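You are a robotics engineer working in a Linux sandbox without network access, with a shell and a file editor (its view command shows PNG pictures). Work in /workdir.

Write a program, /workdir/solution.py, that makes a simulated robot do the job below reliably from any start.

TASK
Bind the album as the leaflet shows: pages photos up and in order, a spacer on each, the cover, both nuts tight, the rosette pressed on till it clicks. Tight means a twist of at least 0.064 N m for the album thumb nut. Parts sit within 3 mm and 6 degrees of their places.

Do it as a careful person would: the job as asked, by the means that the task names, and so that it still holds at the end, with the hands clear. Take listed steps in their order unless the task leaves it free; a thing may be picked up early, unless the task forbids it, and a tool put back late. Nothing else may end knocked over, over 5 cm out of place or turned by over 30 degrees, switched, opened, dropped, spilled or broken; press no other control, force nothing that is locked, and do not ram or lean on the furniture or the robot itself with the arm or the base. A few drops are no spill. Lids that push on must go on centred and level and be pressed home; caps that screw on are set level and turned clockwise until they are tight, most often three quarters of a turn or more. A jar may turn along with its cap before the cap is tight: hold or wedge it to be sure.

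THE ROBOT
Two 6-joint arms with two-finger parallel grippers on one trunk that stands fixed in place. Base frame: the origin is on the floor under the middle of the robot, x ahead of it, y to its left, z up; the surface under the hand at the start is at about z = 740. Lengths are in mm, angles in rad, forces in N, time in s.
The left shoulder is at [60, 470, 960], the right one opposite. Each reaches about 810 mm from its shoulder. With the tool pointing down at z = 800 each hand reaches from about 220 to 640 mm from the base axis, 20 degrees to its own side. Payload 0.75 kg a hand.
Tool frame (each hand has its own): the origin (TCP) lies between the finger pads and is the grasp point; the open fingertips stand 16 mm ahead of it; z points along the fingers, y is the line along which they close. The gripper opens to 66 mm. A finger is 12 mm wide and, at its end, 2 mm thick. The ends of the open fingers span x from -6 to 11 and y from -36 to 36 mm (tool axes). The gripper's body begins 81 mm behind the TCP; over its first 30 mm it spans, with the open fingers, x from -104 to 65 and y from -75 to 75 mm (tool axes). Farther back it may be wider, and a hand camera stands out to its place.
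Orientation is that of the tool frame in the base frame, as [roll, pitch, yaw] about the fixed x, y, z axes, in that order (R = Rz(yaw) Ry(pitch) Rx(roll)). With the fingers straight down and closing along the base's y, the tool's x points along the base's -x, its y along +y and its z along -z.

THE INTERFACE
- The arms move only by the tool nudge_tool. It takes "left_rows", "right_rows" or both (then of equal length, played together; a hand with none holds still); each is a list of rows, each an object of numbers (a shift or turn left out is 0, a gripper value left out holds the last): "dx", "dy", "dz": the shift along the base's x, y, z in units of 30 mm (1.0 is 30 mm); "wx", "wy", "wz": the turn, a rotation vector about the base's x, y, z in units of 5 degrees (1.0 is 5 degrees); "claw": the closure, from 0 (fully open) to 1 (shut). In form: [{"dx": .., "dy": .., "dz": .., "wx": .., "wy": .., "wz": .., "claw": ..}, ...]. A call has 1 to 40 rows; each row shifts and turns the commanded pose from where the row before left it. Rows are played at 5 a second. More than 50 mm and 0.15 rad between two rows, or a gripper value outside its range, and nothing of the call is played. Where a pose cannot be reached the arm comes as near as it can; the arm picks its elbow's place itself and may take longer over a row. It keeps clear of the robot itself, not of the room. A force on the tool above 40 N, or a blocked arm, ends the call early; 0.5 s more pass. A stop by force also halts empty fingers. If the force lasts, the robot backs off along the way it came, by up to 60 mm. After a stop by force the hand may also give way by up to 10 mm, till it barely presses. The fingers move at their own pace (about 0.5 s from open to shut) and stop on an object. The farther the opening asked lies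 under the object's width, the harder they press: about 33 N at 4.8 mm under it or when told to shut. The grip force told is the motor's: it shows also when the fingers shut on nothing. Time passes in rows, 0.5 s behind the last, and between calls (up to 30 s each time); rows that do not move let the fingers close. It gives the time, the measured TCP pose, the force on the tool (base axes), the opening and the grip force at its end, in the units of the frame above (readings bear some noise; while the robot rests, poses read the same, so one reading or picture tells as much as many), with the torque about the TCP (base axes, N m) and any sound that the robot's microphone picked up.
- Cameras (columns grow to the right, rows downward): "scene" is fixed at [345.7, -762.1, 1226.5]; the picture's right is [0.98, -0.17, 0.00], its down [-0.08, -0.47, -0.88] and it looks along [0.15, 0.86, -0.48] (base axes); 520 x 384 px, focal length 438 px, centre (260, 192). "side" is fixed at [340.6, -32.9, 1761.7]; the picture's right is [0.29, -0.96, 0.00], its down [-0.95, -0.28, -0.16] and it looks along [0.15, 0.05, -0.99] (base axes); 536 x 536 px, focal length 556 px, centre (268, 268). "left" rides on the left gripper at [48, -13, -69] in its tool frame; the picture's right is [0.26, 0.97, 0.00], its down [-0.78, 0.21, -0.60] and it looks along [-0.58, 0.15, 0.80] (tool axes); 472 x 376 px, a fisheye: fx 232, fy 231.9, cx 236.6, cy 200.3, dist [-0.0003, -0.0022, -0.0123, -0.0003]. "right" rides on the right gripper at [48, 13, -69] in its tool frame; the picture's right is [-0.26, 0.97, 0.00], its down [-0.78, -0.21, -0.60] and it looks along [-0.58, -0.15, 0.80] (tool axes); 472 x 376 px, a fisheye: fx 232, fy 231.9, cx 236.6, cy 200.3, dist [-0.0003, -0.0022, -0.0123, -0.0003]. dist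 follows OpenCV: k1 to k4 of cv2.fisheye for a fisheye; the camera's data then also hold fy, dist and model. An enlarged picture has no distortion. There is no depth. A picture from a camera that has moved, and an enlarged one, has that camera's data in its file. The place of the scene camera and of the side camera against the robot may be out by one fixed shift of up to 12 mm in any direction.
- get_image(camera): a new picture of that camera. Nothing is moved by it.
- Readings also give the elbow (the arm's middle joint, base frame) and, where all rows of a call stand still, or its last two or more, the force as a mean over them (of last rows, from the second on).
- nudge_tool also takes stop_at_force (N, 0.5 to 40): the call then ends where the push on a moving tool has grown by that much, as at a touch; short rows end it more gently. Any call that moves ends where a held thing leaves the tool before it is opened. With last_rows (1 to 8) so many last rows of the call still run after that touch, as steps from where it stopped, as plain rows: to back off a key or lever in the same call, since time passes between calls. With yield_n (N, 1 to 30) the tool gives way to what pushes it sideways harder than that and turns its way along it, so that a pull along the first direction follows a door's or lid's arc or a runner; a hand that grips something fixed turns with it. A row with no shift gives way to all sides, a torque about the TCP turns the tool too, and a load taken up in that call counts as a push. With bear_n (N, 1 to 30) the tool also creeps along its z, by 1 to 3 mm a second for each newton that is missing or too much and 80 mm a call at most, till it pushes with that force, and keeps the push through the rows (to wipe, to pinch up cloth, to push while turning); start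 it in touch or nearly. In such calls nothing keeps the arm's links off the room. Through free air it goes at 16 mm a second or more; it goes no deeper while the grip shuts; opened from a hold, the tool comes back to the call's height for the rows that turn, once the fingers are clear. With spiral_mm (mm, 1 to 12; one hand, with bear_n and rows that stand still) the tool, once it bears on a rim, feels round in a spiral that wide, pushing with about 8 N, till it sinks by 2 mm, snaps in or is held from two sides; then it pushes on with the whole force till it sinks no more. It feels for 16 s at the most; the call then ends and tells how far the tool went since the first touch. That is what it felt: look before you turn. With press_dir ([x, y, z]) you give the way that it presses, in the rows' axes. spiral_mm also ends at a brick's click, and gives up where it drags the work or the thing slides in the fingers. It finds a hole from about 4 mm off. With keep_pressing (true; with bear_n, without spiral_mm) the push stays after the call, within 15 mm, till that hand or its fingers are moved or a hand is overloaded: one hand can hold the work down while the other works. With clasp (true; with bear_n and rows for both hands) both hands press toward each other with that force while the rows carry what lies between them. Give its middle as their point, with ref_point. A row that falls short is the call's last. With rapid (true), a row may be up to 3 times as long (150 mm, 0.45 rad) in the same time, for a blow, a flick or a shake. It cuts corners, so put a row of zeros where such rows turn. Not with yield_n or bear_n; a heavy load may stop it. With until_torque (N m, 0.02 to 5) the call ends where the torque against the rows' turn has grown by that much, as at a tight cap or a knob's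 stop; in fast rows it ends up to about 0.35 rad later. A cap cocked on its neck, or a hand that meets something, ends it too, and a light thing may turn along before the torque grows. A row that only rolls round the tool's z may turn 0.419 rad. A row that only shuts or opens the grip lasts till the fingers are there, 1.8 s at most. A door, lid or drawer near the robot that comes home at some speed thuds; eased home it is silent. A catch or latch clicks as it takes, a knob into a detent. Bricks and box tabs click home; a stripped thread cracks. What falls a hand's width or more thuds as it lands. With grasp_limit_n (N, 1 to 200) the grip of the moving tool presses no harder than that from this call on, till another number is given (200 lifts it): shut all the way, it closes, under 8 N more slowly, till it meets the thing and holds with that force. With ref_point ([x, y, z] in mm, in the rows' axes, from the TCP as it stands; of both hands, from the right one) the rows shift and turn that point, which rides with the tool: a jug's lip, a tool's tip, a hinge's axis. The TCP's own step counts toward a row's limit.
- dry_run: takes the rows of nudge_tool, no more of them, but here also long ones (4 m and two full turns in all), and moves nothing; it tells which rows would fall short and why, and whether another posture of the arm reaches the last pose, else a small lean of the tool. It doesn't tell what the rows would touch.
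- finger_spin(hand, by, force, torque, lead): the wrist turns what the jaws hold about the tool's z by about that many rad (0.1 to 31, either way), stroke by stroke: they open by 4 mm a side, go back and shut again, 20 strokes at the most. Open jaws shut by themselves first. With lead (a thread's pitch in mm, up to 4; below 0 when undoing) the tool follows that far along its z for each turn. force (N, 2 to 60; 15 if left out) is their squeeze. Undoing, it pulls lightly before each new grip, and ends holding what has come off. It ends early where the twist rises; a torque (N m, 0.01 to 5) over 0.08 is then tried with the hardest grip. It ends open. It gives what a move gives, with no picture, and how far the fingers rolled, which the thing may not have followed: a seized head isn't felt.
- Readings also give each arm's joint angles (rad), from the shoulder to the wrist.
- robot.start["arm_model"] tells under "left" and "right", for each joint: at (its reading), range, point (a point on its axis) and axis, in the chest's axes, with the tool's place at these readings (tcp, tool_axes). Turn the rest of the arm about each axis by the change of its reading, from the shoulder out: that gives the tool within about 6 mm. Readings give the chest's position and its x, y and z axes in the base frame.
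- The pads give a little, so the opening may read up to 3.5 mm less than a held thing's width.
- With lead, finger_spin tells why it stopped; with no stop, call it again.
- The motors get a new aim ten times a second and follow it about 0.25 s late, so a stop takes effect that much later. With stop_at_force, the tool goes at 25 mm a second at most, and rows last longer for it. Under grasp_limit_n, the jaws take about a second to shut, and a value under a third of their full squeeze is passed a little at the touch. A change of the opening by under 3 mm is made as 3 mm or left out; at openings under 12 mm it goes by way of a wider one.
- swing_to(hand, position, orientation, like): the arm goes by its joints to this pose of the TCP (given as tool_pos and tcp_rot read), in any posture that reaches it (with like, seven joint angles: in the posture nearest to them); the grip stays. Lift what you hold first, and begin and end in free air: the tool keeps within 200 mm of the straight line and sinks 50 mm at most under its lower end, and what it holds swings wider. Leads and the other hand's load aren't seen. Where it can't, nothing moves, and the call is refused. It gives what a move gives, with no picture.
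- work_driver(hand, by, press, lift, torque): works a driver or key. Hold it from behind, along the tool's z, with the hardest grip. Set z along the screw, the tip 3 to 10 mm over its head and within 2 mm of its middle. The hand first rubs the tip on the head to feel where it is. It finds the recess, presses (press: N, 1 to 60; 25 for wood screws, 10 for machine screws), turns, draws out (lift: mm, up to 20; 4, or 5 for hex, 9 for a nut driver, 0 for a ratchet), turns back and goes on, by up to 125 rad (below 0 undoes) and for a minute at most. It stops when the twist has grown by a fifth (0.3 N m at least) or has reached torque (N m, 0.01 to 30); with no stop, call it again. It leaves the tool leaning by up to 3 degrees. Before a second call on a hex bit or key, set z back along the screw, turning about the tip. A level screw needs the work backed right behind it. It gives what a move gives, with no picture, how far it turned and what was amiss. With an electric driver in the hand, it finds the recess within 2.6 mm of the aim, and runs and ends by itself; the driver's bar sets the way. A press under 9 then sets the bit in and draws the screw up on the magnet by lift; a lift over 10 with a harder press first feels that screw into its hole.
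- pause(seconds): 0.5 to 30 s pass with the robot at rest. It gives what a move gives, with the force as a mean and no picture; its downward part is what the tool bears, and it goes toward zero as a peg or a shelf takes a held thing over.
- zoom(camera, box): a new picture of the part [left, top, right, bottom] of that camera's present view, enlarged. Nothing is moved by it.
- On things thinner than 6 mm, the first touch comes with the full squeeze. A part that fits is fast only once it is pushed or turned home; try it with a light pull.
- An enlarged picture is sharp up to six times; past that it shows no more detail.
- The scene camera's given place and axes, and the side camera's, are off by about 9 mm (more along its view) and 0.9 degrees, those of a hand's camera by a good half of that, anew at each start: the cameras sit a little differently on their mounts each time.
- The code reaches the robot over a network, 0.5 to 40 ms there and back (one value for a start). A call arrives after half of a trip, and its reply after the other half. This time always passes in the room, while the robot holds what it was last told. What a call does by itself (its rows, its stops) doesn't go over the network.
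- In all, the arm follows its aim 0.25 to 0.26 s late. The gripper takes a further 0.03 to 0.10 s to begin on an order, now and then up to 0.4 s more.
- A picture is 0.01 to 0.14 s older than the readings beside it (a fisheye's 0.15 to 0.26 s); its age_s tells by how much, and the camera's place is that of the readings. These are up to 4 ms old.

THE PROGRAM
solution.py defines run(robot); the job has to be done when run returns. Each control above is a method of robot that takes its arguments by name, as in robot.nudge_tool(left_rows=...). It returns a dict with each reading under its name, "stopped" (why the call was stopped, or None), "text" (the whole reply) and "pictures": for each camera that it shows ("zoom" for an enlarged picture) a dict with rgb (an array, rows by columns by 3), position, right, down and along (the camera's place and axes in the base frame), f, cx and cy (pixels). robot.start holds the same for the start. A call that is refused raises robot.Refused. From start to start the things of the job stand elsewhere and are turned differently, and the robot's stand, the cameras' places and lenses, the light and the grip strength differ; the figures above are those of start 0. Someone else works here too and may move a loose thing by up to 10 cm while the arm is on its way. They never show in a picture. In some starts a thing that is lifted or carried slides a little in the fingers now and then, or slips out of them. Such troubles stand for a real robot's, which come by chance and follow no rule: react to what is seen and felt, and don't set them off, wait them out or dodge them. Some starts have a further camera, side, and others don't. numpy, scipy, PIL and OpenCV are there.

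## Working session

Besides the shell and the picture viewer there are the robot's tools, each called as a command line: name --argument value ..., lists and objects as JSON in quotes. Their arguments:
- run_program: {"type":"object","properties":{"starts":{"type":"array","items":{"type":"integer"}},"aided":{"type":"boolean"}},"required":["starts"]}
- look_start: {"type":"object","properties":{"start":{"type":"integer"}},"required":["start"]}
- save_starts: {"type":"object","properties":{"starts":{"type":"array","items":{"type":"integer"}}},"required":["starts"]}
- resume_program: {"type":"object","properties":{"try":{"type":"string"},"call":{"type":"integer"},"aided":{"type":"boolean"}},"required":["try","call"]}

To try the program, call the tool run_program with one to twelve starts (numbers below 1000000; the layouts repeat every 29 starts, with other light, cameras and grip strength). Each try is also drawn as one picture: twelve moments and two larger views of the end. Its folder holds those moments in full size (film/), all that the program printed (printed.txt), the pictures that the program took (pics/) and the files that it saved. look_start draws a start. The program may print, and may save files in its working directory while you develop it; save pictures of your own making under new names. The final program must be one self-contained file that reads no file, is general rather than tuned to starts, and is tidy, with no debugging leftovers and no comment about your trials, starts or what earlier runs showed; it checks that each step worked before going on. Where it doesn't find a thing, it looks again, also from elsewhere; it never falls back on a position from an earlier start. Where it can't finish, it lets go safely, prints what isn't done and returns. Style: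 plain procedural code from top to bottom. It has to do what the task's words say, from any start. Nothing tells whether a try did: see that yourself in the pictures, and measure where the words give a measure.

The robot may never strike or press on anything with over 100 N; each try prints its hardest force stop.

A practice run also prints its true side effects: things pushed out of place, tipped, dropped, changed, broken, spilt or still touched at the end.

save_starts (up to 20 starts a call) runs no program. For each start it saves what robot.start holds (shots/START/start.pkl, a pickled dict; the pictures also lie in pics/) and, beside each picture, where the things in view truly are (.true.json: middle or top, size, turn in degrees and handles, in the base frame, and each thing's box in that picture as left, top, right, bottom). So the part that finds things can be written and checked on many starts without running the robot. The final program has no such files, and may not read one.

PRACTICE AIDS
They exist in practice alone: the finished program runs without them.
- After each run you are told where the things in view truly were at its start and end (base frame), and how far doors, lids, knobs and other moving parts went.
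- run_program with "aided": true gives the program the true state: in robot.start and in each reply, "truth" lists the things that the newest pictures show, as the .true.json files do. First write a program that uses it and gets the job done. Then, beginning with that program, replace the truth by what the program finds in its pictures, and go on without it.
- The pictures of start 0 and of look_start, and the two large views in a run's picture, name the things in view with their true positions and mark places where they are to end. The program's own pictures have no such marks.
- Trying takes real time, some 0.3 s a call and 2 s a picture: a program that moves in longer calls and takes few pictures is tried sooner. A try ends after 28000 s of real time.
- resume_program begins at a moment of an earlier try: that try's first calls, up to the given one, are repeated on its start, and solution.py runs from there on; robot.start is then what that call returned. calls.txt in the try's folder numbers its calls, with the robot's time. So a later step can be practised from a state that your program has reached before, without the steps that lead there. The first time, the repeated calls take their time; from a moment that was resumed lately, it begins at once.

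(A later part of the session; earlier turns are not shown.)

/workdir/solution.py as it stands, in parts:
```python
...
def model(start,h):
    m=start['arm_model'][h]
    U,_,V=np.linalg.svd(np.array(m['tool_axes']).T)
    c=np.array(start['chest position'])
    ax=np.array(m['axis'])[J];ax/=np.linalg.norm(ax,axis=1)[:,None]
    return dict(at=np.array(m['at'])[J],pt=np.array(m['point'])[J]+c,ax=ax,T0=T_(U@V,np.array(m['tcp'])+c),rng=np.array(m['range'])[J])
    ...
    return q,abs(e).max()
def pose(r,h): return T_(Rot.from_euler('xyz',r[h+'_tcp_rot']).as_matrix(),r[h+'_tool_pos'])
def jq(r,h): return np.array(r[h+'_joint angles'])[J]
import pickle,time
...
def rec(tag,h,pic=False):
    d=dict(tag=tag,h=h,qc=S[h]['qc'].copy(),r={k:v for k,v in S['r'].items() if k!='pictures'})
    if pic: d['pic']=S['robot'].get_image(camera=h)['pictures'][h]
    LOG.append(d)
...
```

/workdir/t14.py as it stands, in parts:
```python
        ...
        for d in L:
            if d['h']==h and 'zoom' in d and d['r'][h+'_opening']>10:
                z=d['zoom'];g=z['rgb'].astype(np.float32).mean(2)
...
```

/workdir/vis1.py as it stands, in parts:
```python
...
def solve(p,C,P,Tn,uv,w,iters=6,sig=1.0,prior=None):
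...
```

```bash
cd /workdir && cat > a_core.py <<'E'
from types import SimpleNamespace

import cv2
import numpy as np
from scipy import ndimage, optimize
from scipy.spatial.transform import Rotation

BOARD_HALF = np.array([160.0, 380.0])
BOARD_HEIGHT = 746.0
TABLE = -6.0
GRID = 25.4
BROWN = np.array([115.0, 83.0, 56.0])
UP = np.array([0.0, 0.0, 1.0])
TURNING = [0, 1, 3, 4, 5, 6]

world = SimpleNamespace(robot=None, arms={})


class Trouble(Exception):
    """Something that the program cannot put right."""


# ---------------------------------------------------------------- geometry

def rot(vector):
    return cv2.Rodrigues(np.array(vector, float))[0]


def frame(axes, place):
    pose = np.eye(4)
    pose[:3, :3], pose[:3, 3] = axes, place
    return pose


def flat(x, y, z, yaw=0.0):
    return frame(rot([0, 0, yaw]), [x, y, z])


def inv(pose):
    return frame(pose[:3, :3].T, -pose[:3, :3].T @ pose[:3, 3])


def apply(pose, points):
    return np.asarray(points, float) @ pose[:3, :3].T + pose[:3, 3]


def gap(start, end):
    """Shift and rotation vector that lead from one pose to another."""
    return np.r_[end[:3, 3] - start[:3, 3], Rotation.from_matrix(end[:3, :3] @ start[:3, :3].T).as_rotvec()]


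def shifted(pose, step):
    return frame(rot(step[3:]) @ pose[:3, :3], pose[:3, 3] + step[:3])


def raised(pose, height):
    return frame(pose[:3, :3], pose[:3, 3] + height * UP)


def heading(pose):
    return np.arctan2(pose[1, 0], pose[0, 0])


def wrap(angle):
    return (angle + np.pi) % (2 * np.pi) - np.pi


def leaning(place, yaw, lean):
    """Tool pose with the fingers pointing down and, by lean degrees, toward yaw; the camera is on top."""
    return frame(rot([0, 0, yaw]) @ rot([0, -np.radians(lean), 0]) @ np.diag([1.0, -1.0, -1.0]), place)


def angle_about(axis, u, v):
    return np.arctan2(np.linalg.det([axis, u, v]), u @ v - (axis @ u) * (axis @ v))


# -------------------------------------------------------------- kinematics

def forward(arm, q):
    pose = np.eye(4)
    for axis, point, turn in zip(arm.axes, arm.points, q - arm.at):
        axes = rot(axis * turn)
        pose = pose @ frame(axes, point - axes @ point)
    return pose @ arm.home


def inverse(arm, pose):
    """Joint angles for a pose as the motors read it, elbow up; the arm stretches toward what is too far."""
    axes, (shoulder, elbow, wrist) = arm.axes, arm.points[[1, 2, 4]]
    motion = pose @ inv(arm.home)
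    goal, upper, fore = apply(motion, wrist) - shoulder, shoulder - elbow, wrist - elbow
    bend = angle_about(axes[2], fore, upper)
    cosine = (upper @ upper + fore @ fore - goal @ goal) / 2 / np.linalg.norm(upper) / np.linalg.norm(fore)
    d = np.zeros(6)
    d[2] = bend - np.sign(bend) * np.arccos(np.clip(cosine, -1, 1))
    d[0] = angle_about(axes[0], wrist - shoulder, goal)
    d[1] = angle_about(axes[1], rot(axes[2] * d[2]) @ fore - upper, goal @ rot(axes[0] * d[0]))
    rest = (rot(axes[0] * d[0]) @ rot(axes[1] * d[1]) @ rot(axes[2] * d[2])).T @ motion[:3, :3]
    bend = angle_about(axes[4], axes[5], axes[3])
    d[4] = bend - np.sign(bend) * np.arccos(np.clip(axes[3] @ rest @ axes[5], -1, 1))
    d[3] = angle_about(axes[3], rot(axes[4] * d[4]) @ axes[5], rest @ axes[5])
    d[5] = angle_about(axes[5], axes[4], (rot(axes[3] * d[3]) @ rot(axes[4] * d[4])).T @ rest @ axes[4])
    return wrap(arm.at + d)


def tip_pose(arm, q=None, calib=None):
    """True pose of the point between the fingertips, in the board's frame."""
    q, calib = arm.q if q is None else q, arm.calib if calib is None else calib
    return frame(rot(calib[3:6]), calib[:3]) @ forward(arm, q + calib[6:12]) @ flat(*calib[12:])


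def joints_for(arm, tip):
    calib = arm.calib
    return inverse(arm, inv(frame(rot(calib[3:6]), calib[:3])) @ tip @ flat(*-calib[12:])) - calib[6:12]


def read_pose(reply, name):
    return frame(Rotation.from_euler('xyz', reply[name + '_tcp_rot']).as_matrix(), reply[name + '_tool_pos'])


def note(reply):
    """Takes both arms' state from a reply; joint and tool readings are merged."""
    for name, arm in world.arms.items():
        q = np.array(reply[name + '_joint angles'])[TURNING]
        pose, weight = forward(arm, q), np.repeat([1 / 0.2, 1 / 0.0007], 3)
        slope = np.array([gap(pose, forward(arm, q + 1e-3 * e)) * weight / 1e-3 for e in np.eye(6)])
        arm.q = q + np.linalg.solve(slope @ slope.T + np.eye(6) / 0.0007 ** 2,
                                    slope @ (gap(pose, read_pose(reply, name)) * weight))
        arm.opening = reply[name + '_opening']
    return reply


def make_arm(start, name):
    model = start['arm_model'][name]
    chest = frame(np.array(start['chest axes']).T, start['chest position'])
    axes = np.array(model['axis'])[TURNING] @ chest[:3, :3].T
    tool = Rotation.from_matrix(np.array(model['tool_axes']).T).as_matrix()
    return SimpleNamespace(
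        name=name, side=1 if name == 'left' else -1, axes=axes / np.linalg.norm(axes, axis=1)[:, None],
        points=apply(chest, np.array(model['point'])[TURNING]), at=np.array(model['at'])[TURNING],
        limits=np.array(model['range'])[TURNING], home=chest @ frame(tool, model['tcp']),
        calib=np.r_[0, 0, -BOARD_HEIGHT, np.zeros(9), 1, 0, 14.5],
        spread=np.diag(np.r_[60, 60, 5, 0.004, 0.004, 0.1, [0.03] * 6, 2, 1, 2] ** 2),
        band=np.array([2.5, 15, 8, 3, 3, 3]) / 1000, sag=np.array([0, 23, 10, 0, 0, 0]) / 1000, sags=[],
        q=None, aim=None, opening=None, mount=None, seen_at=None, gain=np.ones(3))


# ------------------------------------------------------------------ motion

def play(arm, aims, **options):
    """Sends the motors through a list of joint aims, one a row."""
    rows, pose = [], forward(arm, arm.aim)
    for aim in aims:
        step, pose = gap(pose, forward(arm, aim)), forward(arm, aim)
        rows.append(dict(zip(('dx', 'dy', 'dz', 'wx', 'wy', 'wz'),
                             np.r_[step[:3] / 30, np.degrees(step[3:]) / 5].tolist())))
    for first in range(0, len(rows), 40):
        reply = note(world.robot.nudge_tool(**{arm.name + '_rows': rows[first:first + 40]}, **options))
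        arm.aim = aims[min(first + 39, len(aims) - 1)]
        if reply['stopped']:
            print('STOPPED', reply['stopped'])
    return reply


def spaced(arm, aims, pace, ease=False):
    """Joint aims along a path of aims, a row's worth (pace, in mm) apart."""
    poses = [forward(arm, aim) for aim in aims]
    steps = [gap(a, b) for a, b in zip(poses, poses[1:])]
    length = [max(np.linalg.norm(s[:3]) / pace, np.linalg.norm(s[3:]) / 0.09, abs(d).max() / 0.16, 1e-6)
              for s, d in zip(steps, np.diff(aims, axis=0))]
    marks = np.r_[0, np.cumsum(length)]
    share = np.linspace(0, 1, int(marks[-1] * (1.5 if ease else 1)) + 2)[1:]
    if ease:
        share = share * share * (3 - 2 * share)
    return list(np.array([np.interp(share * marks[-1], marks, joint) for joint in np.transpose(aims)]).T)


def sag_near(arm, q):
    """How far the joints hang from their aims, as last felt in the most similar posture."""
    if not arm.sags:
        return arm.sag
    return min(reversed(arm.sags), key=lambda s: round(np.linalg.norm((s[0] - q)[:3]) / 0.15))[1]


def swing(arm, q):
    """Goes to a posture through free air; this also makes the motors' aim known."""
    pose = forward(arm, q)
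    note(world.robot.swing_to(hand=arm.name, position=pose[:3, 3].tolist(), like=np.insert(q, 2, 0).tolist(),
                              orientation=Rotation.from_matrix(pose[:3, :3]).as_euler('xyz').tolist()))
    arm.aim = q


def rise(arm, height, pace=15):
    """Lifts the tool straight up to a height."""
    here = tip_pose(arm)
    if here[2, 3] > height - 1:
        return
    path = [joints_for(arm, raised(here, h)) for h in np.linspace(0, height - here[2, 3], 6)]
    way = np.sign(path[-1] - path[0])
    way[[0, 2]] = 0, -1
    aims = [q - sag_near(arm, q) + way * arm.band for q in path]
    play(arm, [aims[0]] + spaced(arm, aims, pace, ease=True))


def crossing(arm, end):
    """Aims that lead by the joints to a posture, with the tool never under the line to it."""
    heights = np.linspace(tip_pose(arm)[2, 3], tip_pose(arm, end)[2, 3], 12)
    aims = [arm.aim]
    for q, height in zip(np.linspace(arm.q, end, 12)[1:], heights[1:]):
        for _ in range(2):
            z = tip_pose(arm, q)[2, 3]
            q[1] += 0.01 * (height - z) / (tip_pose(arm, q + [0, 0.01, 0, 0, 0, 0])[2, 3] - z)
        aims.append(q - sag_near(arm, q) - arm.band * [0, 1, 1, 0, 0, 0])
    return aims


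def approach(arm, goal, drop, cross=False, learn=True):
    """Comes down on a pose from drop mm above it, so that every joint's friction lies on a known side."""
    end, top = joints_for(arm, goal), joints_for(arm, raised(goal, drop))
    way = np.where(end >= top, 1, -1)
    way[[0, 2]] = 1
    top = end - way * np.maximum(way * (end - top), 0.004)
    sag = sag_near(arm, end)
    lead = (crossing(arm, top) if cross else [arm.aim]) + [top - sag - way * arm.band]
    slack = way * arm.band - sag
    aims = spaced(arm, lead, 30, ease=cross) + [top + slack] + spaced(arm, [top + slack, end + slack], 10, ease=True)
    play(arm, aims + aims[-1:])
    if learn:
        arm.sags.append((arm.q, arm.q - arm.aim + way * arm.band))
    arm.way = way
    return gap(tip_pose(arm), goal)


def travel(arm, goal, height):
    """Rises to a safe height, crosses over and comes down on a pose."""
    rise(arm, height)
    return approach(arm, goal, max(height - goal[2, 3], 10), cross=True)


def grip(arm, opening, limit=200):
    claw = float(np.clip(1 - opening / 66, 0, 1))
    return note(world.robot.nudge_tool(**{arm.name + '_rows': [{'claw': claw}, {}]}, grasp_limit_n=limit))


def feel_friction(arm):
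    """Measures each joint's dead band by coming to one posture from both sides."""
    middle, ends = arm.aim, []
    swing_by = np.array([12, 55, 35, 15, 15, 15]) / 1000 * [1, 1, -1, 1, 1, 1]
    for way in (1, -1):
        far = middle - way * swing_by
        play(arm, spaced(arm, [arm.aim, far], 25) + spaced(arm, [far, middle], 10, ease=True) + [middle])
        ends.append(arm.q - middle)
    arm.band = np.clip(abs(ends[1] - ends[0]) / 2, 0.001, 0.03)
    arm.sags.append((arm.q, (ends[0] + ends[1]) / 2))


# ----------------------------------------------------------------- cameras

def given_pose(picture):
    axes = np.array([picture['right'], picture['down'], picture['along']]).T
    return frame(Rotation.from_matrix(axes).as_matrix(), picture['position'])


def project(picture, points):
    """Pixels of points given in the camera's frame."""
    off_axis = np.hypot(points[..., 0], points[..., 1]) + 1e-9
    angle = np.arctan2(off_axis, points[..., 2])
    if 'dist' in picture:
        radius = angle * np.polyval(np.r_[picture['dist'][::-1], 1], angle ** 2)
    else:
        radius = np.tan(angle)
    scale = np.where(angle < 1.06, radius, 50) / off_axis
    return np.stack([picture['f'] * scale * points[..., 0] + picture['cx'] - 0.5,
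                     picture.get('fy', picture['f']) * scale * points[..., 1] + picture['cy'] - 0.5], -1)


def rays(picture, pixels):
    """Directions, in the camera's frame, of fisheye pixels."""
    plane = (pixels + 0.5 - [picture['cx'], picture['cy']]) / [picture['f'], picture['fy']]
    radius = np.linalg.norm(plane, axis=-1, keepdims=True) + 1e-9
    angle = radius
    for _ in range(4):
        angle = radius / np.polyval(np.r_[picture['dist'][::-1], 1], angle ** 2)
    return np.concatenate([plane / radius * np.sin(angle), np.cos(angle)], -1)


def sample(image, picture, pose, points):
    """Image values at points of a thing whose pose in the camera's frame is given; NaN out of view."""
    pixels = project(picture, apply(pose, points)).astype(np.float32).reshape(len(points), -1, 2)
    values = cv2.remap(image, pixels[..., 0], pixels[..., 1], cv2.INTER_CUBIC,
                       borderMode=cv2.BORDER_CONSTANT, borderValue=[np.nan] * 4)
    return values.reshape(points.shape[:-1] + image.shape[2:])


def profiles(image, picture, pose, points, along, across, offsets, width):
    """Image values on short lines across an edge, each averaged along the edge."""
    spots = (points[:, None, None] + across[:, None, None] * offsets[:, None, None]
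             + along[:, None, None] * np.linspace(-width, width, 7)[:, None])
    return sample(image, picture, pose, spots).mean(2)


def peaks(scores, offsets):
    """Place and height of each row's highest peak; no height where it lies at the row's end."""
    scores = np.nan_to_num(scores)
    index, rows = np.clip(scores.argmax(1), 1, len(offsets) - 2), np.arange(len(scores))
    a, b, c = scores[rows, index - 1], scores[rows, index], scores[rows, index + 1]
    shift = np.clip(0.5 * (a - c) / np.minimum(a - 2 * b + c, -1e-9), -1, 1)
    return offsets[index] + shift * (offsets[1] - offsets[0]), b * (b >= a) * (b >= c)


def fit_lines(picture, pose_of, prior, spread, guess, points, along, found, noise):
    """Adjusts parameters till a model's edges pass through the points found on them.

    Returns the parameters, their covariance and each point's miss in pixels."""
    pixels = project(picture, apply(pose_of(guess), found))
    weight, steps = np.linalg.inv(spread), np.sqrt(np.diag(spread)) * 1e-3
    for _ in range(5):
        pose = pose_of(guess)
        model = project(picture, apply(pose, points))
        normal = (project(picture, apply(pose, points + 0.3 * along)) - model)[:, ::-1] * [1, -1]
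        normal /= np.linalg.norm(normal, axis=1, keepdims=True) + 1e-9
        miss = ((pixels - model) * normal).sum(1)
        slope = np.array([((project(picture, apply(pose_of(guess + step), points)) - model) * normal).sum(1)
                          for step in np.diag(steps)]) / steps[:, None]
        scale = max(noise, 1.5 * np.median(abs(miss)))
        trust = slope / (scale * (1 + (miss / scale) ** 2)) ** 2
        information = trust @ slope.T + weight
        guess = guess + np.linalg.solve(information, trust @ miss + weight @ (prior - guess))
    return guess, np.linalg.inv(information), miss


def segments(*lines):
    """Points, about so many mm apart, and directions along (start, end, spacing) lines."""
    points, along = [], []
    for start, end, spacing in lines:
        run = np.subtract(end, start, dtype=float)
        count = max(1, round(np.linalg.norm(run) / spacing))
        points += [start + run * (k + 0.5) / count for k in range(count)]
        along += [run / np.linalg.norm(run)] * count
    return np.array(points), np.array(along)


# ------------------------------------------------------------- calibration

def calibrate_mount(arm):
    """Finds where the hand's camera sits, from the open fingers' outline against the bare table."""
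    picture = world.robot.zoom(camera=arm.name, box=[120, 80, 360, 272])['pictures']['zoom']
    nominal = inv(forward(arm, arm.q) @ flat(*arm.calib[12:])) @ given_pose(picture)
    lines = []
    for side in (1, -1):
        a, b, c, d, e = (np.array([[11.0, 12.3, -27.4], [4.9, 1.45, 0], [4.9, 0.15, 0], [-4.9, 0.05, 0],
                                   [-14.2, 2.55, -27.4]]) + [0, arm.opening / 2, 0]) * [1, side, 1]
        lines += [(*pair[::side], 1.5) for pair in ((a, b), (c, d), (d, e))]
    points, along = segments(*lines)
    grey = picture['rgb'].astype(np.float32).mean(2)
    grey /= np.percentile(grey, 75)
    spread, shift = np.diag(np.repeat([6.0, 0.008], 3) ** 2), np.zeros(6)
    for reach, top in ((16, 0.4), (8, 0.4), (3, 0.5), (1.5, 2), (1, 2)):
        camera = shifted(nominal, shift)
        across = np.cross(along, points - camera[:3, 3])
        across /= np.linalg.norm(across, axis=1, keepdims=True)
        offsets = np.linspace(-reach, reach, 41)
        values = profiles(np.minimum(grey, top), picture, inv(camera), points, along, across, offsets, 0.4)
        offset, height = peaks(np.gradient(values, axis=1), offsets)
        ok = height > 0.02
        if ok.sum() < 30:
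            return False
        shift, _, miss = fit_lines(picture, lambda s: inv(shifted(nominal, s)), np.zeros(6), spread, shift,
                                   points[ok], along[ok], (points + across * offset[:, None])[ok], 0.5)
    arm.mount = shifted(nominal, shift)
    print('mount', arm.name, shift.round(3), (abs(miss) < 1).sum(), len(points), np.median(abs(miss)))
    return (abs(miss) < 1).sum() > 0.7 * len(points)


def board_in_camera(arm, calib=None):
    return inv(tip_pose(arm, calib=calib) @ arm.mount)


def find_board(arm):
    """From high up, fits the board's outline; the board's frame is then the frame of all poses."""
    picture = world.robot.get_image(camera=arm.name)['pictures'][arm.name]
    rgb = cv2.GaussianBlur(picture['rgb'].astype(np.float32), (0, 0), 0.8) + 1
    bright = rgb.min(2)
    rgb /= np.median(rgb[(bright > np.percentile(bright, 75)) & (bright < np.percentile(bright, 92))], axis=0)
    red, green, blue = rgb.transpose(2, 0, 1)
    brown = (red > 1.12 * green) & (red < 1.7 * green) & (green > 1.1 * blue) & (green < 1.8 * blue) & (red > 0.2)
    labels, count = ndimage.label(ndimage.binary_opening(brown, iterations=2))
    if not count:
        return False
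    board = labels == np.bincount(labels[brown & (labels > 0)]).argmax()
    rim = ndimage.binary_dilation(board) & ~ndimage.binary_fill_holes(board)
    hull = cv2.fillConvexPoly(np.zeros(rim.shape, np.uint8), cv2.convexHull(cv2.findNonZero(board.astype(np.uint8))), 1)
    rim &= ndimage.maximum_filter(blue * (hull == 0), 7) > 0.5
    if rim.sum() < 200:
        return False
    directions = rays(picture, np.argwhere(rim)[:, ::-1])

    def on_board(calib):
        camera = inv(board_in_camera(arm, calib))
        ways = directions @ camera[:3, :3].T
        return camera[:2, 3] - ways[:, :2] * camera[2, 3] / np.minimum(ways[:, 2:], -0.1)

    start, sigma = arm.calib.copy(), np.sqrt(np.diag(arm.spread))
    corners = cv2.boxPoints(cv2.minAreaRect(on_board(start).astype(np.float32)))
    short = min(corners[1] - corners[0], corners[2] - corners[1], key=np.linalg.norm)
    base = inv(flat(*corners.mean(0), 0, np.arctan(short[1] / short[0]))) @ frame(rot(start[3:6]), start[:3])
    start[:6] = gap(np.eye(4), base)
    fit = optimize.least_squares(
        lambda d: np.r_[(abs(on_board(start + d * sigma)) - BOARD_HALF).max(1) / 3, d], np.zeros(15), loss='soft_l1')
    arm.calib = start + fit.x * sigma
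    print('board', arm.name, rim.sum(), np.median(abs(fit.fun)), arm.calib.round(3))
    return np.median(abs(fit.fun)) < 1 and locate(arm, picture).locked


def grid_lines():
    lines = [([i * GRID, (j + 0.1) * GRID, 0], [i * GRID, (j + 0.9) * GRID, 0], 10)
             for i in range(-6, 7) for j in range(-14, 14)]
    lines += [([(i + 0.1) * GRID, j * GRID, 0], [(i + 0.9) * GRID, j * GRID, 0], 10)
              for i in range(-6, 6) for j in range(-14, 15)]
    return segments(*lines)


GRID_POINTS, GRID_ALONG = grid_lines()


def locate(arm, picture):
    """Corrects the arm's calibration by the grid on the board; gives the picture with its true pose."""
    rgb = picture['rgb'].astype(np.float32)
    soft = cv2.GaussianBlur(rgb, (0, 0), 0.8) + 1
    pose = board_in_camera(arm)
    colours = sample(soft, picture, pose, GRID_POINTS + np.cross(UP, GRID_ALONG) * 8)
    red, green, blue = (colours * arm.gain).T
    brownish = (red > 1.1 * green) & (red < 1.75 * green) & (green > 1.1 * blue) & (red > 45) & (red < 190)
    if brownish.sum() > 60:
        arm.gain = BROWN / np.median(colours[brownish], axis=0)
    ratio = np.log(soft * arm.gain / BROWN)
    level = ratio.mean(2)
    bare = (abs(ratio - level[..., None]).max(2) < 0.13) & (level > -0.8) & (level < 0.4)
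    ridges = np.clip(cv2.GaussianBlur(level, (0, 0), 0.3) - cv2.GaussianBlur(level, (0, 0), 2.2), -0.1, 0.1)
    ridges = (ridges * ndimage.binary_erosion(bare, iterations=2)).astype(np.float32)
    moved = 0 if arm.seen_at is None else np.linalg.norm(arm.q - arm.seen_at)
    spread = arm.spread + np.diag(np.r_[0.2, 0.2, 0.1, 0, 0, 0.0005, [0.0005 + 0.004 * moved] * 6, 0, 0, 0] ** 2)
    across = np.cross(UP, GRID_ALONG)
    pixels = project(picture, apply(pose, GRID_POINTS))
    sharp = np.linalg.norm(project(picture, apply(pose, GRID_POINTS + across)) - pixels, axis=1) > 0.45
    shown = sharp & (pixels > 3).all(1) & (pixels < np.array(rgb.shape[1::-1]) - 4).all(1)
    points, along, across = GRID_POINTS[shown], GRID_ALONG[shown], across[shown]
    calib, locked = arm.calib, False
    for reach in (10, 4, 1.5) if len(points) > 30 else ():
        offsets = np.linspace(-reach, reach, int(reach * 6) + 5)
        offset, height = peaks(profiles(ridges, picture, board_in_camera(arm, calib), points, along, across,
                                        offsets, 3), offsets)
        ok, locked = height > 0.006, False
        if ok.sum() < 30:
            break
        calib, after, miss = fit_lines(picture, lambda c: board_in_camera(arm, c), arm.calib, spread, calib,
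                                       points[ok], along[ok], (points + across * offset[:, None])[ok], 0.4)
        good = abs(miss) < 0.4
        locked = good.mean() > 0.6 and abs(along[ok][good, :2]).sum(0).min() > 12
    if locked:
        print('  locate', arm.name, good.sum(), good.mean().round(2), np.median(abs(miss)).round(2), (gap(tip_pose(arm), tip_pose(arm, calib=calib)) * [1, 1, 1, 1000, 1000, 1000]).round(1))
        arm.calib, arm.spread, arm.seen_at = calib, after, arm.q
    else:
        print('  NOLOCK', arm.name)
    return SimpleNamespace(picture=picture, rgb=(rgb * arm.gain).astype(np.float32), board=board_in_camera(arm),
                           tip=tip_pose(arm), locked=locked, opening=arm.opening)


def look(arm):
    return locate(arm, world.robot.get_image(camera=arm.name)['pictures'][arm.name])


def set_up(arm):
    """Turns the hand camera-side up and calibrates it on the fingers and on the board."""
    for x, y in ((270, 190), (230, 280), (250, 110)):
        swing(arm, joints_for(arm, leaning([x, arm.side * y, 110], 0, 30)))
        grip(arm, 66)
        if calibrate_mount(arm):
            break
    else:
        raise Trouble('the fingers of the %s hand could not be made out' % arm.name)
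    base = arm.calib
    for x, y in ((430, 130), (380, 200), (470, 60)):
        arm.calib = base
        swing(arm, joints_for(arm, leaning([x, arm.side * y, 220], 0, 35)))
        note(world.robot.pause(seconds=0.5))
        if find_board(arm):
            return feel_friction(arm)
    raise Trouble('the board could not be found')
E
cat > dbg.py <<'E'


import pickle, time, traceback
np.set_printoptions(suppress=True, linewidth=200)
REC = []


class Proxy:
    def __init__(s, robot):
        s.r = robot; s.start = robot.start; s.Refused = robot.Refused; s.n = 0

    def __getattr__(s, k):
        f = getattr(s.r, k)
        def g(**kw):
            r = f(**kw); s.n += 1
            REC.append((k, kw, r))
            t = r.get('text', '')
            if r.get('stopped') or r.get('sound') or 'sound' in t or 'short' in t or 'heard' in t:
                print('   [call %d %s] %s' % (s.n, k, ' | '.join(l for l in t.split('\n') if not l.startswith(('left_', 'right_', 'chest', 'clock')))[:400]))
            return r
        return g


_run = run
def run(robot):
    t0 = time.time()
    p = Proxy(robot)
    try:
        _run(p)
    except Exception:
        print(traceback.format_exc())
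    print('calls', p.n, 'real', round(time.time() - t0))
    pickle.dump(dict(start=robot.start, rec=REC, extra=globals().get('EXTRA')), open('rec.pkl', 'wb'))
E
cat > exp.py <<'E'

EXTRA=[]
def run(robot):
    world.robot=robot
    for n in('left','right'): world.arms[n]=make_arm(robot.start,n)
    note(robot.start)
    tr=robot.start['truth'];tr=tr if isinstance(tr,list) else tr
    print(tr[:1])
    B=[t for t in tr if 'board' in t['name']][0]['middle']
    def pos(name): return [np.array(t['middle'])-[B[0],B[1],746] for t in tr if name in t['name']]
    for arm in world.arms.values():
        set_up(arm);print(arm.band,arm.sags[-1][1])
        v=look(arm);EXTRA.append(('survey',arm.name,v))
        if arm.side>0: tg=[('green',pos('green')[0]),('red',pos('red album')[0]),('pink',pos('pink')[0]),('blue',pos('blue')[0]),('cream',pos('cream')[0]),('back',pos('back')[0])]
        else: tg=[('spacer',pos('spacer')[1]),('front',pos('front')[0]),('rosette',pos('rosette')[0])]+[('nut',p) for p in pos('nut')]
        for name,p in tg:
            yaw=0
            if name in('nut','rosette'): yaw=np.arctan2(p[1]+B[1]+470,p[0]+B[0]-60)-0.3
            for off in(0,-20,-40,-60,-80):
                G=leaning([p[0]+off,p[1],50],yaw,33);q=joints_for(arm,G)
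                if q[1]<1.15 and q[2]>0.4:break
            e=travel(arm,G,70);print(name,q.round(2),'err',(e*[1,1,1,1000,1000,1000]).round(1))
            v=look(arm);EXTRA.append((name,arm.name,v,p))
            if name in('back','spacer','green'):
                for k in range(5):
                    e=approach(arm,G,8);print('   again',(e*[1,1,1,1000,1000,1000]).round(1))
                look(arm)
        travel(arm,leaning([-300,arm.side*300,150],0,20),100)
E
cat > build.sh <<'E'
#!/bin/bash
cat "$@" dbg.py > solution.py; python3 -m py_compile solution.py
E
chmod +x build.sh; ./build.sh a_core.py exp.py
cat > t16.py <<'E'
from a_core import *
import pickle
np.set_printoptions(suppress=True,linewidth=200,precision=3)
for s in (1,2,5,13):
    D=pickle.load(open(f'runs/008_start{s}/log.pkl','rb'))
    for n in('left','right'): world.arms[n]=make_arm(D['start'],n)
    for n,arm in world.arms.items():
        L=[d for d in D['log'] if d['h']==n]
        class R:
            def zoom(**k): return dict(pictures=dict(zoom=L[0]['zoom']))
            def get_image(**k): return dict(pictures={n:L[-1]['pic']})
        world.robot=R
        note(L[0]['r']);print(calibrate_mount(arm),gap(forward(arm,arm.q),forward(arm,inverse(arm,forward(arm,arm.q)))))
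        note(L[-1]['r']);print(find_board(arm),arm.calib,arm.gain)
print(pickle.load(open('shots/0/start.pkl','rb')).keys())
E
time python3 t16.py; cat shots/0/pics/000_side.true.json | head -c 600
```

```text
False [ 0.047  0.036  0.023  0.    -0.     0.   ]
{"time_s": 0.0, "things": [{"name": "red album page", "centre": [635.0, 295.0, 755.0], "size": [56.0, 120.0, 5.0], "yaw": -90.0, "tilt": 0, "foot_top_z": [753.0, 758.0], "box": [125, 120, 173, 187]}, {"name": "spacer strip", "centre": [480.0, -100.0, 754.0], "size": [16.0, 120.0, 3.0], "yaw": -90.0, "tilt": 0, "foot_top_z": [753.0, 756.0], "box": [314, 259, 340, 325]}, {"name": "cream album page", "centre": [480.0, 205.0, 755.0], "size": [56.0, 120.0, 5.0], "yaw": -90.0, "tilt": 0, "foot_top_z": [753.0, 758.0], "box": [160, 209, 193, 279]}, {"name": "spacer strip", "centre": [480.0, -148.0, 75Traceback (most recent call last):
  File "/workdir/t16.py", line 14, in <module>
    note(L[-1]['r']);print(find_board(arm),arm.calib,arm.gain)
                           ~~~~~~~~~~^^^^^
  File "/workdir/a_core.py", line 404, in find_board
    corners = cv2.boxPoints(cv2.minAreaRect(on_board(start).astype(np.float32)))
                                            ~~~~~~~~^^^^^^^
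  File "/workdir/a_core.py", line 399, in on_board
    camera = inv(board_in_camera(arm, calib))
                 ~~~~~~~~~~~~~~~^^^^^^^^^^^^
  File "/workdir/a_core.py", line 376, in board_in_camera
    return inv(tip_pose(arm, calib=calib) @ arm.mount)
               ~~~~~~~~~~~~~~~~~~~~~~~~~~~^~~~~~~~~~~
ValueError: matmul: Input operand 1 does not have enough dimensions (has 0, gufunc core with signature (n?,k),(k,m?)->(n?,m?) requires 1)

real	0m0.739s
user	0m0.734s
sys	0m0.110s
```

```bash
cd /workdir && sed -i 's/across = np.cross(along, points - camera\[:3, 3\])/across = np.cross(points - camera[:3, 3], along)/' a_core.py && time python3 t16.py; sed -i "s/\['middle'\]/['centre']/g" exp.py
```

```text
mount left [-4.703  4.34   6.645  0.005 -0.01  -0.006] 83 92 0.06183705221570833
True [ 0.047  0.036  0.023  0.    -0.     0.   ]
board left 606 0.34565523633124445 [-562.769  -48.285 -742.356    0.001   -0.      -0.049   -0.      -0.016   -0.004   -0.009    0.031   -0.019    1.312    0.002   14.136]
  locate left 365 0.83 0.18 [ -5.6   3.2  -8.9  -1.5 -26.   -2.4]
True [-571.003  -49.576 -749.014   -0.      -0.001   -0.028   -0.001    0.002   -0.011   -0.051    0.004   -0.001    0.576    0.014   14.905] [0.963 0.97  0.901]
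mount right [ 0.564 -1.057 -2.259  0.005 -0.012  0.006] 91 92 0.07005590683772303
True [ 0.025  0.002  0.009 -0.    -0.    -0.   ]
board right 627 0.1879006289304404 [-571.176  -57.751 -745.178   -0.001   -0.001    0.05    -0.002   -0.003   -0.002   -0.038    0.022   -0.013    1.086   -0.008   14.4  ]
  locate right 407 0.9 0.13 [-0.2 -1.7 -3.8  2.6 -5.5  3.2]
True [-572.472  -59.831 -747.336   -0.      -0.001    0.047   -0.002    0.004   -0.003   -0.049    0.012   -0.006    0.853   -0.014   14.653] [0.854 0.885 0.845]
mount left [ 1.786  2.031 -4.291 -0.001 -0.006 -0.003] 87 92 0.14531414437664725
True [ 0.069  0.094  0.054  0.    -0.     0.   ]
board left 531 0.3248320215570999 [-553.384  -19.847 -736.615    0.001   -0.      -0.004    0.      -0.016   -0.       0.014    0.061   -0.019    1.463   -0.001   13.934]
  locate left 133 0.66 0.26 [ 6.3  3.2 -4.6  5.9 13.9 -5.7]
True [-546.817  -13.958 -736.207    0.001    0.      -0.014    0.      -0.011    0.006    0.024    0.064   -0.022    1.51    -0.004   13.889] [0.97  0.964 0.928]
mount right [ 1.447  2.151 -3.937 -0.008 -0.001  0.002] 91 92 0.08650641055910552
True [-0.    -0.023 -0.016 -0.    -0.    -0.   ]
board right 562 0.19025362826425862 [-537.759   15.28  -744.803    0.       0.      -0.06     0.002   -0.006   -0.       0.04    -0.005    0.004    1.128    0.008   14.363]
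  locate right 349 0.84 0.18 [-1.1 -1.1 -3.8  1.9 -6.6  2.5]
True [-539.743   14.67  -747.       0.001    0.      -0.065    0.001    0.      -0.002    0.029   -0.016    0.01     0.9      0.01    14.63 ] [1.096 1.115 1.084]
mount left [-8.56   0.736  5.868  0.    -0.008  0.001] 39 92 0.048510958245629676
False [-0.118  0.15  -0.064  0.    -0.     0.   ]
board left 467 0.5402249392527096 [-646.238  -37.713 -740.684    0.001   -0.001   -0.079   -0.001   -0.036   -0.014   -0.042    0.152   -0.025    1.374   -0.003   14.029]
  locate left 112 0.7 0.27 [ 7.4 -7.3  2.3 24.7  5.5 -6.4]
True [-638.838  -45.54  -738.384    0.002   -0.001   -0.087   -0.001   -0.039   -0.01    -0.041    0.17    -0.041    1.628   -0.015   13.767] [0.791 0.758 0.717]
mount right [-0.187 -2.743 -4.946  0.004 -0.005  0.003] 91 92 0.06612059784077397
True [ 0.033 -0.107  0.007  0.     0.     0.   ]
board right 716 0.18439691013670276 [-608.608  -12.261 -743.6     -0.001   -0.       0.034   -0.002   -0.       0.005   -0.006    0.036   -0.017    1.24    -0.006   14.244]
  locate right 358 0.85 0.14 [-0.6 -0.1 -1.7  0.3 -2.4  0.7]
True [-609.493  -12.085 -744.499   -0.001   -0.       0.031   -0.002    0.003    0.004   -0.011    0.032   -0.014    1.145   -0.008   14.351] [0.897 0.907 0.909]
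mount left [ 2.386  0.238 -1.336  0.001 -0.009 -0.   ] 90 92 0.07221806201953367
True [-0.013 -0.057 -0.026  0.    -0.     0.   ]
board left 647 0.18484966774219913 [-562.247   49.865 -745.523    0.001   -0.      -0.022   -0.002    0.001    0.      -0.056    0.025   -0.014    1.057    0.012   14.444]
  locate left 322 0.9 0.14 [ 1.  -0.4 -1.1  1.1  2.9 -0.5]
True [-561.128   49.864 -745.447    0.001   -0.      -0.024   -0.002    0.002    0.001   -0.054    0.026   -0.014    1.066    0.011   14.435] [1.034 1.039 1.015]
mount right [-3.72  -2.294  2.436  0.004 -0.015  0.006] 87 92 0.11063031221601116
True [ 0.057  0.163  0.061 -0.    -0.    -0.   ]
board right 537 0.26329621087062566 [-559.113   43.091 -742.451   -0.001   -0.       0.024   -0.003   -0.005    0.003    0.004    0.038   -0.013    1.314   -0.005   14.149]
  locate right 274 0.74 0.23 [ 1.1 -1.1 -5.6 -0.4  0.2  3.7]
True [-558.715   41.323 -744.289   -0.001   -0.       0.024   -0.003    0.003    0.004   -0.002    0.03    -0.008    1.123   -0.008   14.372] [1.18  1.029 0.915]
dict_keys(['stopped', 'text', 'clock', 'left_tool_pos', 'left_tcp_rot', 'left_force', 'left_torque', 'left_opening', 'left_grasp_force', 'left_joint angles', 'left_elbow', 'right_tool_pos', 'right_tcp_rot', 'right_force', 'right_torque', 'right_opening', 'right_grasp_force', 'right_joint angles', 'right_elbow', 'chest position', 'chest axes', 'pictures', 'arm_model'])
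real	0m2.368s
user	0m2.865s
sys	0m0.227s
```

```bash
cd /workdir && python3 - <<'E'
s=open('a_core.py').read()
a=s.index("    spread, shift = np.diag(np.repeat([6.0");b=s.index("        if ok.sum() < 30:\n            return False")
s=s[:a]+'''    across = np.cross(points - nominal[:3, 3], along)
    across /= np.linalg.norm(across, axis=1, keepdims=True)
    shifts = np.mgrid[-16:17:2, -16:17:2, -16:17:2].reshape(3, -1).T
    outside, inside = (sample(np.minimum(grey, 0.6), picture, inv(nominal), points + across * d - shifts[:, None])
                       for d in (1.2, -1.2))
    shift = np.r_[shifts[np.nan_to_num(outside - inside).sum(1).argmax()], 0, 0, 0]
    spread = np.diag(np.repeat([6.0, 0.008], 3) ** 2)
    for reach in (3, 1.5, 1):
        offsets = np.linspace(-reach, reach, 31)
        values = profiles(grey, picture, inv(shifted(nominal, shift)), points, along, across, offsets, 0.4)
        offset, height = peaks(np.gradient(values, axis=1), offsets)
        ok = height > 0.02
'''+s[b:]
s=s.replace("for reach in (10, 4, 1.5)","for reach in (12, 6, 3, 1.5)")
s=s.replace('''    return np.median(abs(fit.fun)) < 1 and locate(arm, picture).locked
''','''    if not locate(arm, picture).locked:
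        return False
    print('rim', np.percentile(abs((abs(on_board(arm.calib)) - BOARD_HALF).max(1)), [50, 75, 90]))
    return np.percentile(abs((abs(on_board(arm.calib)) - BOARD_HALF).max(1)), 88) < 10
''')
s=s.replace("for x, y in ((430, 130), (380, 200), (470, 60)):","for x, y in ((420, 100), (380, 180), (470, 40)):").replace("[x, arm.side * y, 220], 0, 35","[x, arm.side * y, 190], 0, 33")
open('a_core.py','w').write(s)
E
time python3 t16.py | cut -c1-150; ./build.sh a_core.py exp.py
```

```text
mount left [-4.709  4.327  6.651  0.005 -0.01  -0.006] 83 92 0.06080943748800968
True [ 0.047  0.036  0.023  0.    -0.     0.   ]
board left 606 0.3456333606227228 [-562.768  -48.31  -742.343    0.001   -0.      -0.049   -0.      -0.016   -0.004   -0.009    0.031   -0.019    1.31
  locate left 368 0.84 0.17 [ -5.6   3.2  -8.9  -1.5 -26.1  -2.5]
rim [1.886 3.375 7.488]
True [-571.02   -49.575 -749.005   -0.      -0.001   -0.028   -0.001    0.002   -0.011   -0.051    0.004   -0.001    0.576    0.014   14.905] [0.963 0
mount right [ 0.549 -1.049 -2.241  0.005 -0.012  0.006] 91 92 0.06580528126711026
True [ 0.025  0.002  0.009 -0.    -0.    -0.   ]
board right 627 0.18791266910127052 [-571.181  -57.761 -745.163   -0.001   -0.001    0.05    -0.002   -0.003   -0.002   -0.038    0.022   -0.013    1.
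  locate right 408 0.9 0.13 [-0.2 -1.7 -3.8  2.5 -5.6  3.2]
rim [0.911 1.615 2.941]
True [-572.491  -59.809 -747.327   -0.      -0.001    0.047   -0.002    0.004   -0.003   -0.049    0.012   -0.006    0.854   -0.014   14.652] [0.854 0
mount left [ 1.757  1.974 -4.301 -0.001 -0.006 -0.004] 89 92 0.11739558904917402
True [ 0.069  0.094  0.054  0.    -0.     0.   ]
board left 531 0.3248427217517976 [-553.459  -19.734 -736.551    0.001   -0.      -0.005    0.      -0.016   -0.       0.015    0.062   -0.02     1.46
  locate left 205 0.72 0.25 [  2.8  12.9 -13.8 -16.4 -16.1 -16.6]
rim [ 2.76   4.839 14.774]
False [-555.359   -1.635 -743.812   -0.      -0.      -0.001    0.       0.007   -0.004   -0.014    0.023    0.006    0.701    0.006   14.809] [0.97  
mount right [ 1.471  2.142 -3.934 -0.008 -0.001  0.002] 91 92 0.07183828331841163
True [-0.    -0.023 -0.016 -0.    -0.    -0.   ]
board right 562 0.19013099823409144 [-537.842   15.243 -744.837    0.       0.      -0.06     0.001   -0.006   -0.001    0.04    -0.005    0.004    1.
  locate right 347 0.84 0.18 [-1.1 -1.1 -3.7  1.8 -6.2  2.5]
rim [1.514 2.26  3.61 ]
True [-539.717   14.601 -746.96     0.001    0.      -0.065    0.001    0.      -0.002    0.029   -0.016    0.01     0.904    0.01    14.625] [1.096 1
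mount left [-9.585  0.747 -2.794 -0.    -0.015  0.005] 89 92 0.10301867639245864
True [-0.118  0.15  -0.064  0.    -0.     0.   ]
board left 467 0.5422085008570765 [-636.446  -44.704 -742.113    0.001   -0.001   -0.052   -0.002   -0.025   -0.011   -0.058    0.123   -0.023    1.31
  locate left 113 0.72 0.24 [ 7.3 -8.5  1.9 27.1  5.  -4.9]
rim [ 6.342 12.523 19.428]
False [-628.977  -54.846 -739.903    0.002   -0.001   -0.058   -0.002   -0.027   -0.006   -0.059    0.14    -0.039    1.56    -0.01    13.853] [0.79  
mount right [-0.2   -2.716 -4.941  0.004 -0.005  0.003] 91 92 0.06448611603616967
True [ 0.033 -0.107  0.007  0.     0.     0.   ]
board right 716 0.18438225705948716 [-608.616  -12.248 -743.58    -0.001   -0.       0.034   -0.002   -0.       0.005   -0.006    0.036   -0.017    1.
  locate right 358 0.86 0.15 [-0.6 -0.1 -1.7  0.3 -2.5  0.7]
rim [0.77  1.405 2.233]
True [-609.506  -12.057 -744.483   -0.001   -0.       0.032   -0.002    0.003    0.004   -0.011    0.032   -0.014    1.147   -0.008   14.35 ] [0.897 0
mount left [ 2.389  0.202 -1.304  0.001 -0.009 -0.001] 90 92 0.06502132567146016
True [-0.013 -0.057 -0.026  0.    -0.     0.   ]
board left 647 0.18484343079012905 [-562.26    49.762 -745.52     0.001   -0.      -0.022   -0.002    0.001    0.      -0.057    0.025   -0.014    1.0
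  locate left 322 0.9 0.14 [ 1.  -0.3 -1.1  1.1  3.  -0.6]
rim [0.956 1.897 3.037]
True [-561.13    49.833 -745.436    0.001   -0.      -0.024   -0.002    0.002    0.001   -0.054    0.026   -0.014    1.067    0.011   14.434] [1.034 1
mount right [-3.677 -2.274  2.477  0.004 -0.016  0.006] 87 92 0.09056935628472514
True [ 0.057  0.163  0.061 -0.    -0.    -0.   ]
board right 537 0.26322127147742924 [-559.124   43.279 -742.542   -0.001   -0.       0.024   -0.003   -0.005    0.003    0.004    0.038   -0.013    1.
  locate right 276 0.74 0.24 [ 1.1 -1.1 -5.5 -0.4  0.4  3.7]
rim [ 4.178  5.785 10.259]
True [-558.671   41.5   -744.331   -0.001   -0.       0.023   -0.003    0.003    0.004   -0.002    0.03    -0.008    1.122   -0.008   14.372] [1.18  1
dict_keys(['stopped', 'text', 'clock', 'left_tool_pos', 'left_tcp_rot', 'left_force', 'left_torque', 'left_opening', 'left_grasp_force', 'left_joint a
real	0m3.301s
user	0m3.741s
sys	0m0.327s
```

run_program --starts '[2]' --aided true

```text
start 2: the program ran to its end; ended at 118 s after 74 calls; force stops 0; side effects: none; picture: runs/009_start2/film.png
truly, at the start (base frame, mm): red album page middle [635.0, 245.0, 755.0], turned -90.0 degrees; spacer strip middle [480.0, -150.0, 754.0], turned -90.0 degrees; cream album page middle [480.0, 155.0, 755.0], turned -90.0 degrees; spacer strip middle [480.0, -198.0, 754.0], turned -90.0 degrees; green album page middle [480.0, 335.0, 755.0], turned -90.0 degrees; spacer strip middle [480.0, -246.0, 754.0], turned -90.0 degrees; pink album page middle [635.0, 155.0, 755.0], turned -90.0 degrees; spacer strip middle [480.0, -294.0, 754.0], turned -90.0 degrees; blue album page middle [480.0, 245.0, 755.0], turned -90.0 degrees; spacer strip middle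 [480.0, -342.0, 754.0], turned -90.0 degrees; album front cover middle [635.0, -155.0, 757.0], turned -90.0 degrees; album thumb nut middle [468.0, -64.0, 752.0], turned 36.0 degrees; album thumb nut middle [604.0, -360.0, 752.0], turned 33.0 degrees; red rosette middle [687.0, -302.0, 752.0], turned 116.0 degrees; album back cover middle [505.0, 0.0, 765.0], turned -90.0 degrees; brown project board middle [560.0, 0.0, 746.0], turned -90.0 degrees
truly, at the end (base frame, mm): red album page middle [635.0, 245.0, 755.0], turned -90.0 degrees; spacer strip middle [480.0, -150.0, 754.0], turned -90.0 degrees; cream album page middle [480.0, 155.0, 755.0], turned -90.0 degrees; spacer strip middle [480.0, -198.0, 754.0], turned -90.0 degrees; green album page middle [480.0, 335.0, 755.0], turned -90.0 degrees; spacer strip middle [480.0, -246.0, 754.0], turned -90.0 degrees; pink album page middle [635.0, 155.0, 755.0], turned -90.0 degrees; spacer strip middle [480.0, -294.0, 754.0], turned -90.0 degrees; blue album page middle [480.0, 245.0, 755.0], turned -90.0 degrees; spacer strip middle [480.0, -342.0, 754.0], turned -90.0 degrees; album front cover middle [635.0, -155.0, 757.0], turned -90.0 degrees; album thumb nut middle [468.0, -64.0, 752.0], turned 36.0 degrees; album thumb nut middle [604.0, -360.0, 752.0], turned 33.0 degrees; red rosette middle [687.0, -302.0, 752.0], turned 116.0 degrees; album back cover middle [505.0, 0.0, 765.0], turned -90.0 degrees
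 [ 0.46  0.76  1.38 -0.51  0.5  -2.3 ] err [  0.5  -1.6   2.6  -9.4   1.7 -12.1]
  locate left 184 0.75 0.19 [ 0.4  1.  -1.4  3.7 -8.4 -2.7]
pink [ 0.61  0.92  1.06 -0.47  0.71 -2.25] err [-0.  -1.   0.1  4.8 -1.2 -2. ]
  locate left 232 0.83 0.17 [-0.1 -0.1 -0.4  2.8  0.2 -1.3]
blue [ 0.65  0.43  2.02 -1.01  0.38 -1.6 ] err [-0.3 -0.5  0.3  0.9  3.4 -4.8]
  locate left 221 0.83 0.17 [ 0.2  0.7  0.5  2.3 -1.1  3.8]
cream [ 0.81  0.57  1.75 -0.82  0.54 -1.67] err [ 0.1 -0.9  0.3 -1.2  1.6 -4.5]
  locate left 257 0.8 0.18 [ 0.6 -0.1 -0.   0.2 -2.2  0.1]
back [ 0.97  1.    0.9  -0.56  0.95 -1.92] err [-0.3 -0.4  0.3 -0.  -1.8  3.1]
  locate left 304 0.85 0.15 [-1.  -0.3 -1.5  1.7  2.7 -4.7]
   again [-0.4 -0.5  0.3 -2.4 -2.2  0.3]
   again [-0.   0.3  0.4 -1.1  2.6  0.9]
   again [ 2.  -0.7  2.7 -4.7 -5.7  0.2]
   again [-1.6 -0.3 -1.   3.3  4.5 -3.3]
   again [-0.2 -0.6 -0.2 -1.5 -1.3 -1. ]
  locate left 321 0.88 0.16 [-0.1  0.3 -0.  -0.   0.7 -0. ]
mount right [ 1.383  2.377 -4.041 -0.008 -0.002  0.003] 91 92 0.07735098222902805
board right 591 0.17491208739126782 [-546.651   11.945 -746.536    0.001    0.      -0.064   -0.       0.001   -0.002    0.03    -0.013    0.008    0.966    0.007   14.579]
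  locate right 428 0.85 0.17 [ 0.5  3.2 -0.6 -6.3  1.1  1.4]
rim [1.04739858 2.2802104  4.49293344]
[0.00152135 0.01513881 0.00857575 0.00457784 0.00233457 0.00189436] [0.00083016 0.02092059 0.00552943 0.00104763 0.00395042 0.00119856]
  locate right 417 0.84 0.16 [-0.1 -0.1 -0.1 -0.8 -0.6  0.1]
spacer [ 0.75  0.52  1.85 -0.92  0.47 -1.71] err [ 1.2  0.4 -0.2  1.  -1.7 -0.6]
  locate right 331 0.9 0.11 [ 6.9  2.2  0.9  2.1 -6.  -1.7]
   again [-1.  -0.9 -0.4 -3.   1.5  3.2]
   again [-0.1  0.7  1.   3.4 -0.6 -2.2]
   again [ 0.5  0.4  0.1 -0.1 -0.2 -5.4]
   again [ 0.9 -0.6  0.5  0.5 -2.2  0.2]
   again [-1.4  1.1 -0.4 -2.8  1.5  7.4]
  locate right 325 0.89 0.13 [ 0.   0.  -0.1  0.2  0.1 -0.3]
front [ 0.62  0.93  1.04 -0.5   0.73 -2.31] err [ 0.5  0.   2.1  2.9  0.4 -2.1]
  locate right 321 0.91 0.12 [-0.   2.  -0.1  3.2  2.4  3.2]
rosette [ 0.34  0.86  1.18 -0.39  0.58 -2.58] err [-0.   0.8 -1.3  1.1  2.7  0.6]
  locate right 177 0.87 0.14 [-0.1  0.4 -0.6  1.2  1.  -0.7]
nut [ 0.88  0.64  1.6  -0.56  0.39 -2.37] err [ 0.9 -0.2  0.2  0.5  1.   2.4]
  locate right 289 0.92 0.13 [ 0.3  0.7  1.  -0.8 -1.7  0.6]
nut [ 0.29  0.59  1.72 -0.64  0.34 -2.29] err [ 1.1 -1.   0.1  2.2  0.4 -4.7]
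  locate right 184 0.86 0.14 [-0.4 -0.6 -0.3 -0.2 -0.1 -0.4]
calls 74 real 71
```

```bash
cd /workdir && head -12 runs/009_start2/printed.txt; cat > exp.py <<'E'

EXTRA=[]
def run(robot):
    world.robot=robot
    for n in('left','right'): world.arms[n]=make_arm(robot.start,n)
    note(robot.start)
    arm=world.arms['left'];rng=np.random.default_rng(0)
    G=leaning([505,0,80],0,33);q0=joints_for(arm,G);swing(arm,q0)
    d=np.array([12,55,25,-18,-18,18])/1000
    for name,prof,jit in(('same ease',[.5,.25,.1,.03,0],0),('ease',[.5,.25,.1,.03,0],1),('3mm',[.5,.3,.14,.07,0],1),('5mm',[.5,.36,.24,.12,0],1),('fast',[.6,.3,0],1)):
        E=[]
        for k in range(10):
            end=q0+rng.uniform(-1,1,6)*0.003*jit
            play(arm,[end-d*.5,end-d,end-d]+[end-d*s for s in prof]+[end])
            E.append(np.r_[(arm.q-end)*1000,gap(forward(arm,end),forward(arm,arm.q))*[1,1,1,1000,1000,1000]])
        E=np.array(E);EXTRA.append((name,E));print(name,'mean',E.mean(0).round(1),'\n   std',E.std(0).round(2))
E
./build.sh a_core.py exp.py
```

```text
[{'name': 'red album page', 'centre': [635.0, 245.0, 755.0], 'size': [56.0, 120.0, 5.0], 'yaw': -90.0, 'tilt': 0, 'foot_top_z': [753.0, 758.0]}]
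mount left [ 1.915  2.047 -4.488  0.001 -0.006 -0.004] 89 92 0.12716027911045139
board left 620 0.31450368709287585 [-542.395    0.714 -741.272    0.001    0.      -0.017    0.      -0.021    0.001    0.03     0.055   -0.012    1.294   -0.      14.02 ]
  locate left 308 0.75 0.23 [ -6.4  -0.8 -11.    8.7 -33.3  -1.6]
rim [ 2.41011328  6.69828306 18.44975303]
board left 333 0.21320395572008502 [-554.456    8.96  -743.663    0.002   -0.      -0.007    0.       0.      -0.004    0.001    0.019    0.003    1.166    0.079   14.09 ]
  locate left 185 0.64 0.29 [ 0.6 -1.4 -2.3  2.7  0.6 -2.1]
rim [2.71462826 4.23173151 7.3665318 ]
[0.0031092  0.01287632 0.00988401 0.00179655 0.00553022 0.00120926] [-0.00134856  0.01442709  0.00721191  0.00318491  0.00018328 -0.00112298]
  locate left 187 0.68 0.25 [-0.  -0.4 -0.2  0.7 -0.2  0.7]
green [ 0.43  0.33  2.22 -1.29  0.21 -1.48] err [ 1.6  0.7  0.2 -1.6 -2.2 10. ]
  locate left 117 0.77 0.2 [-7.2 -0.3 -1.9 -1.2 10.4  0.9]
```

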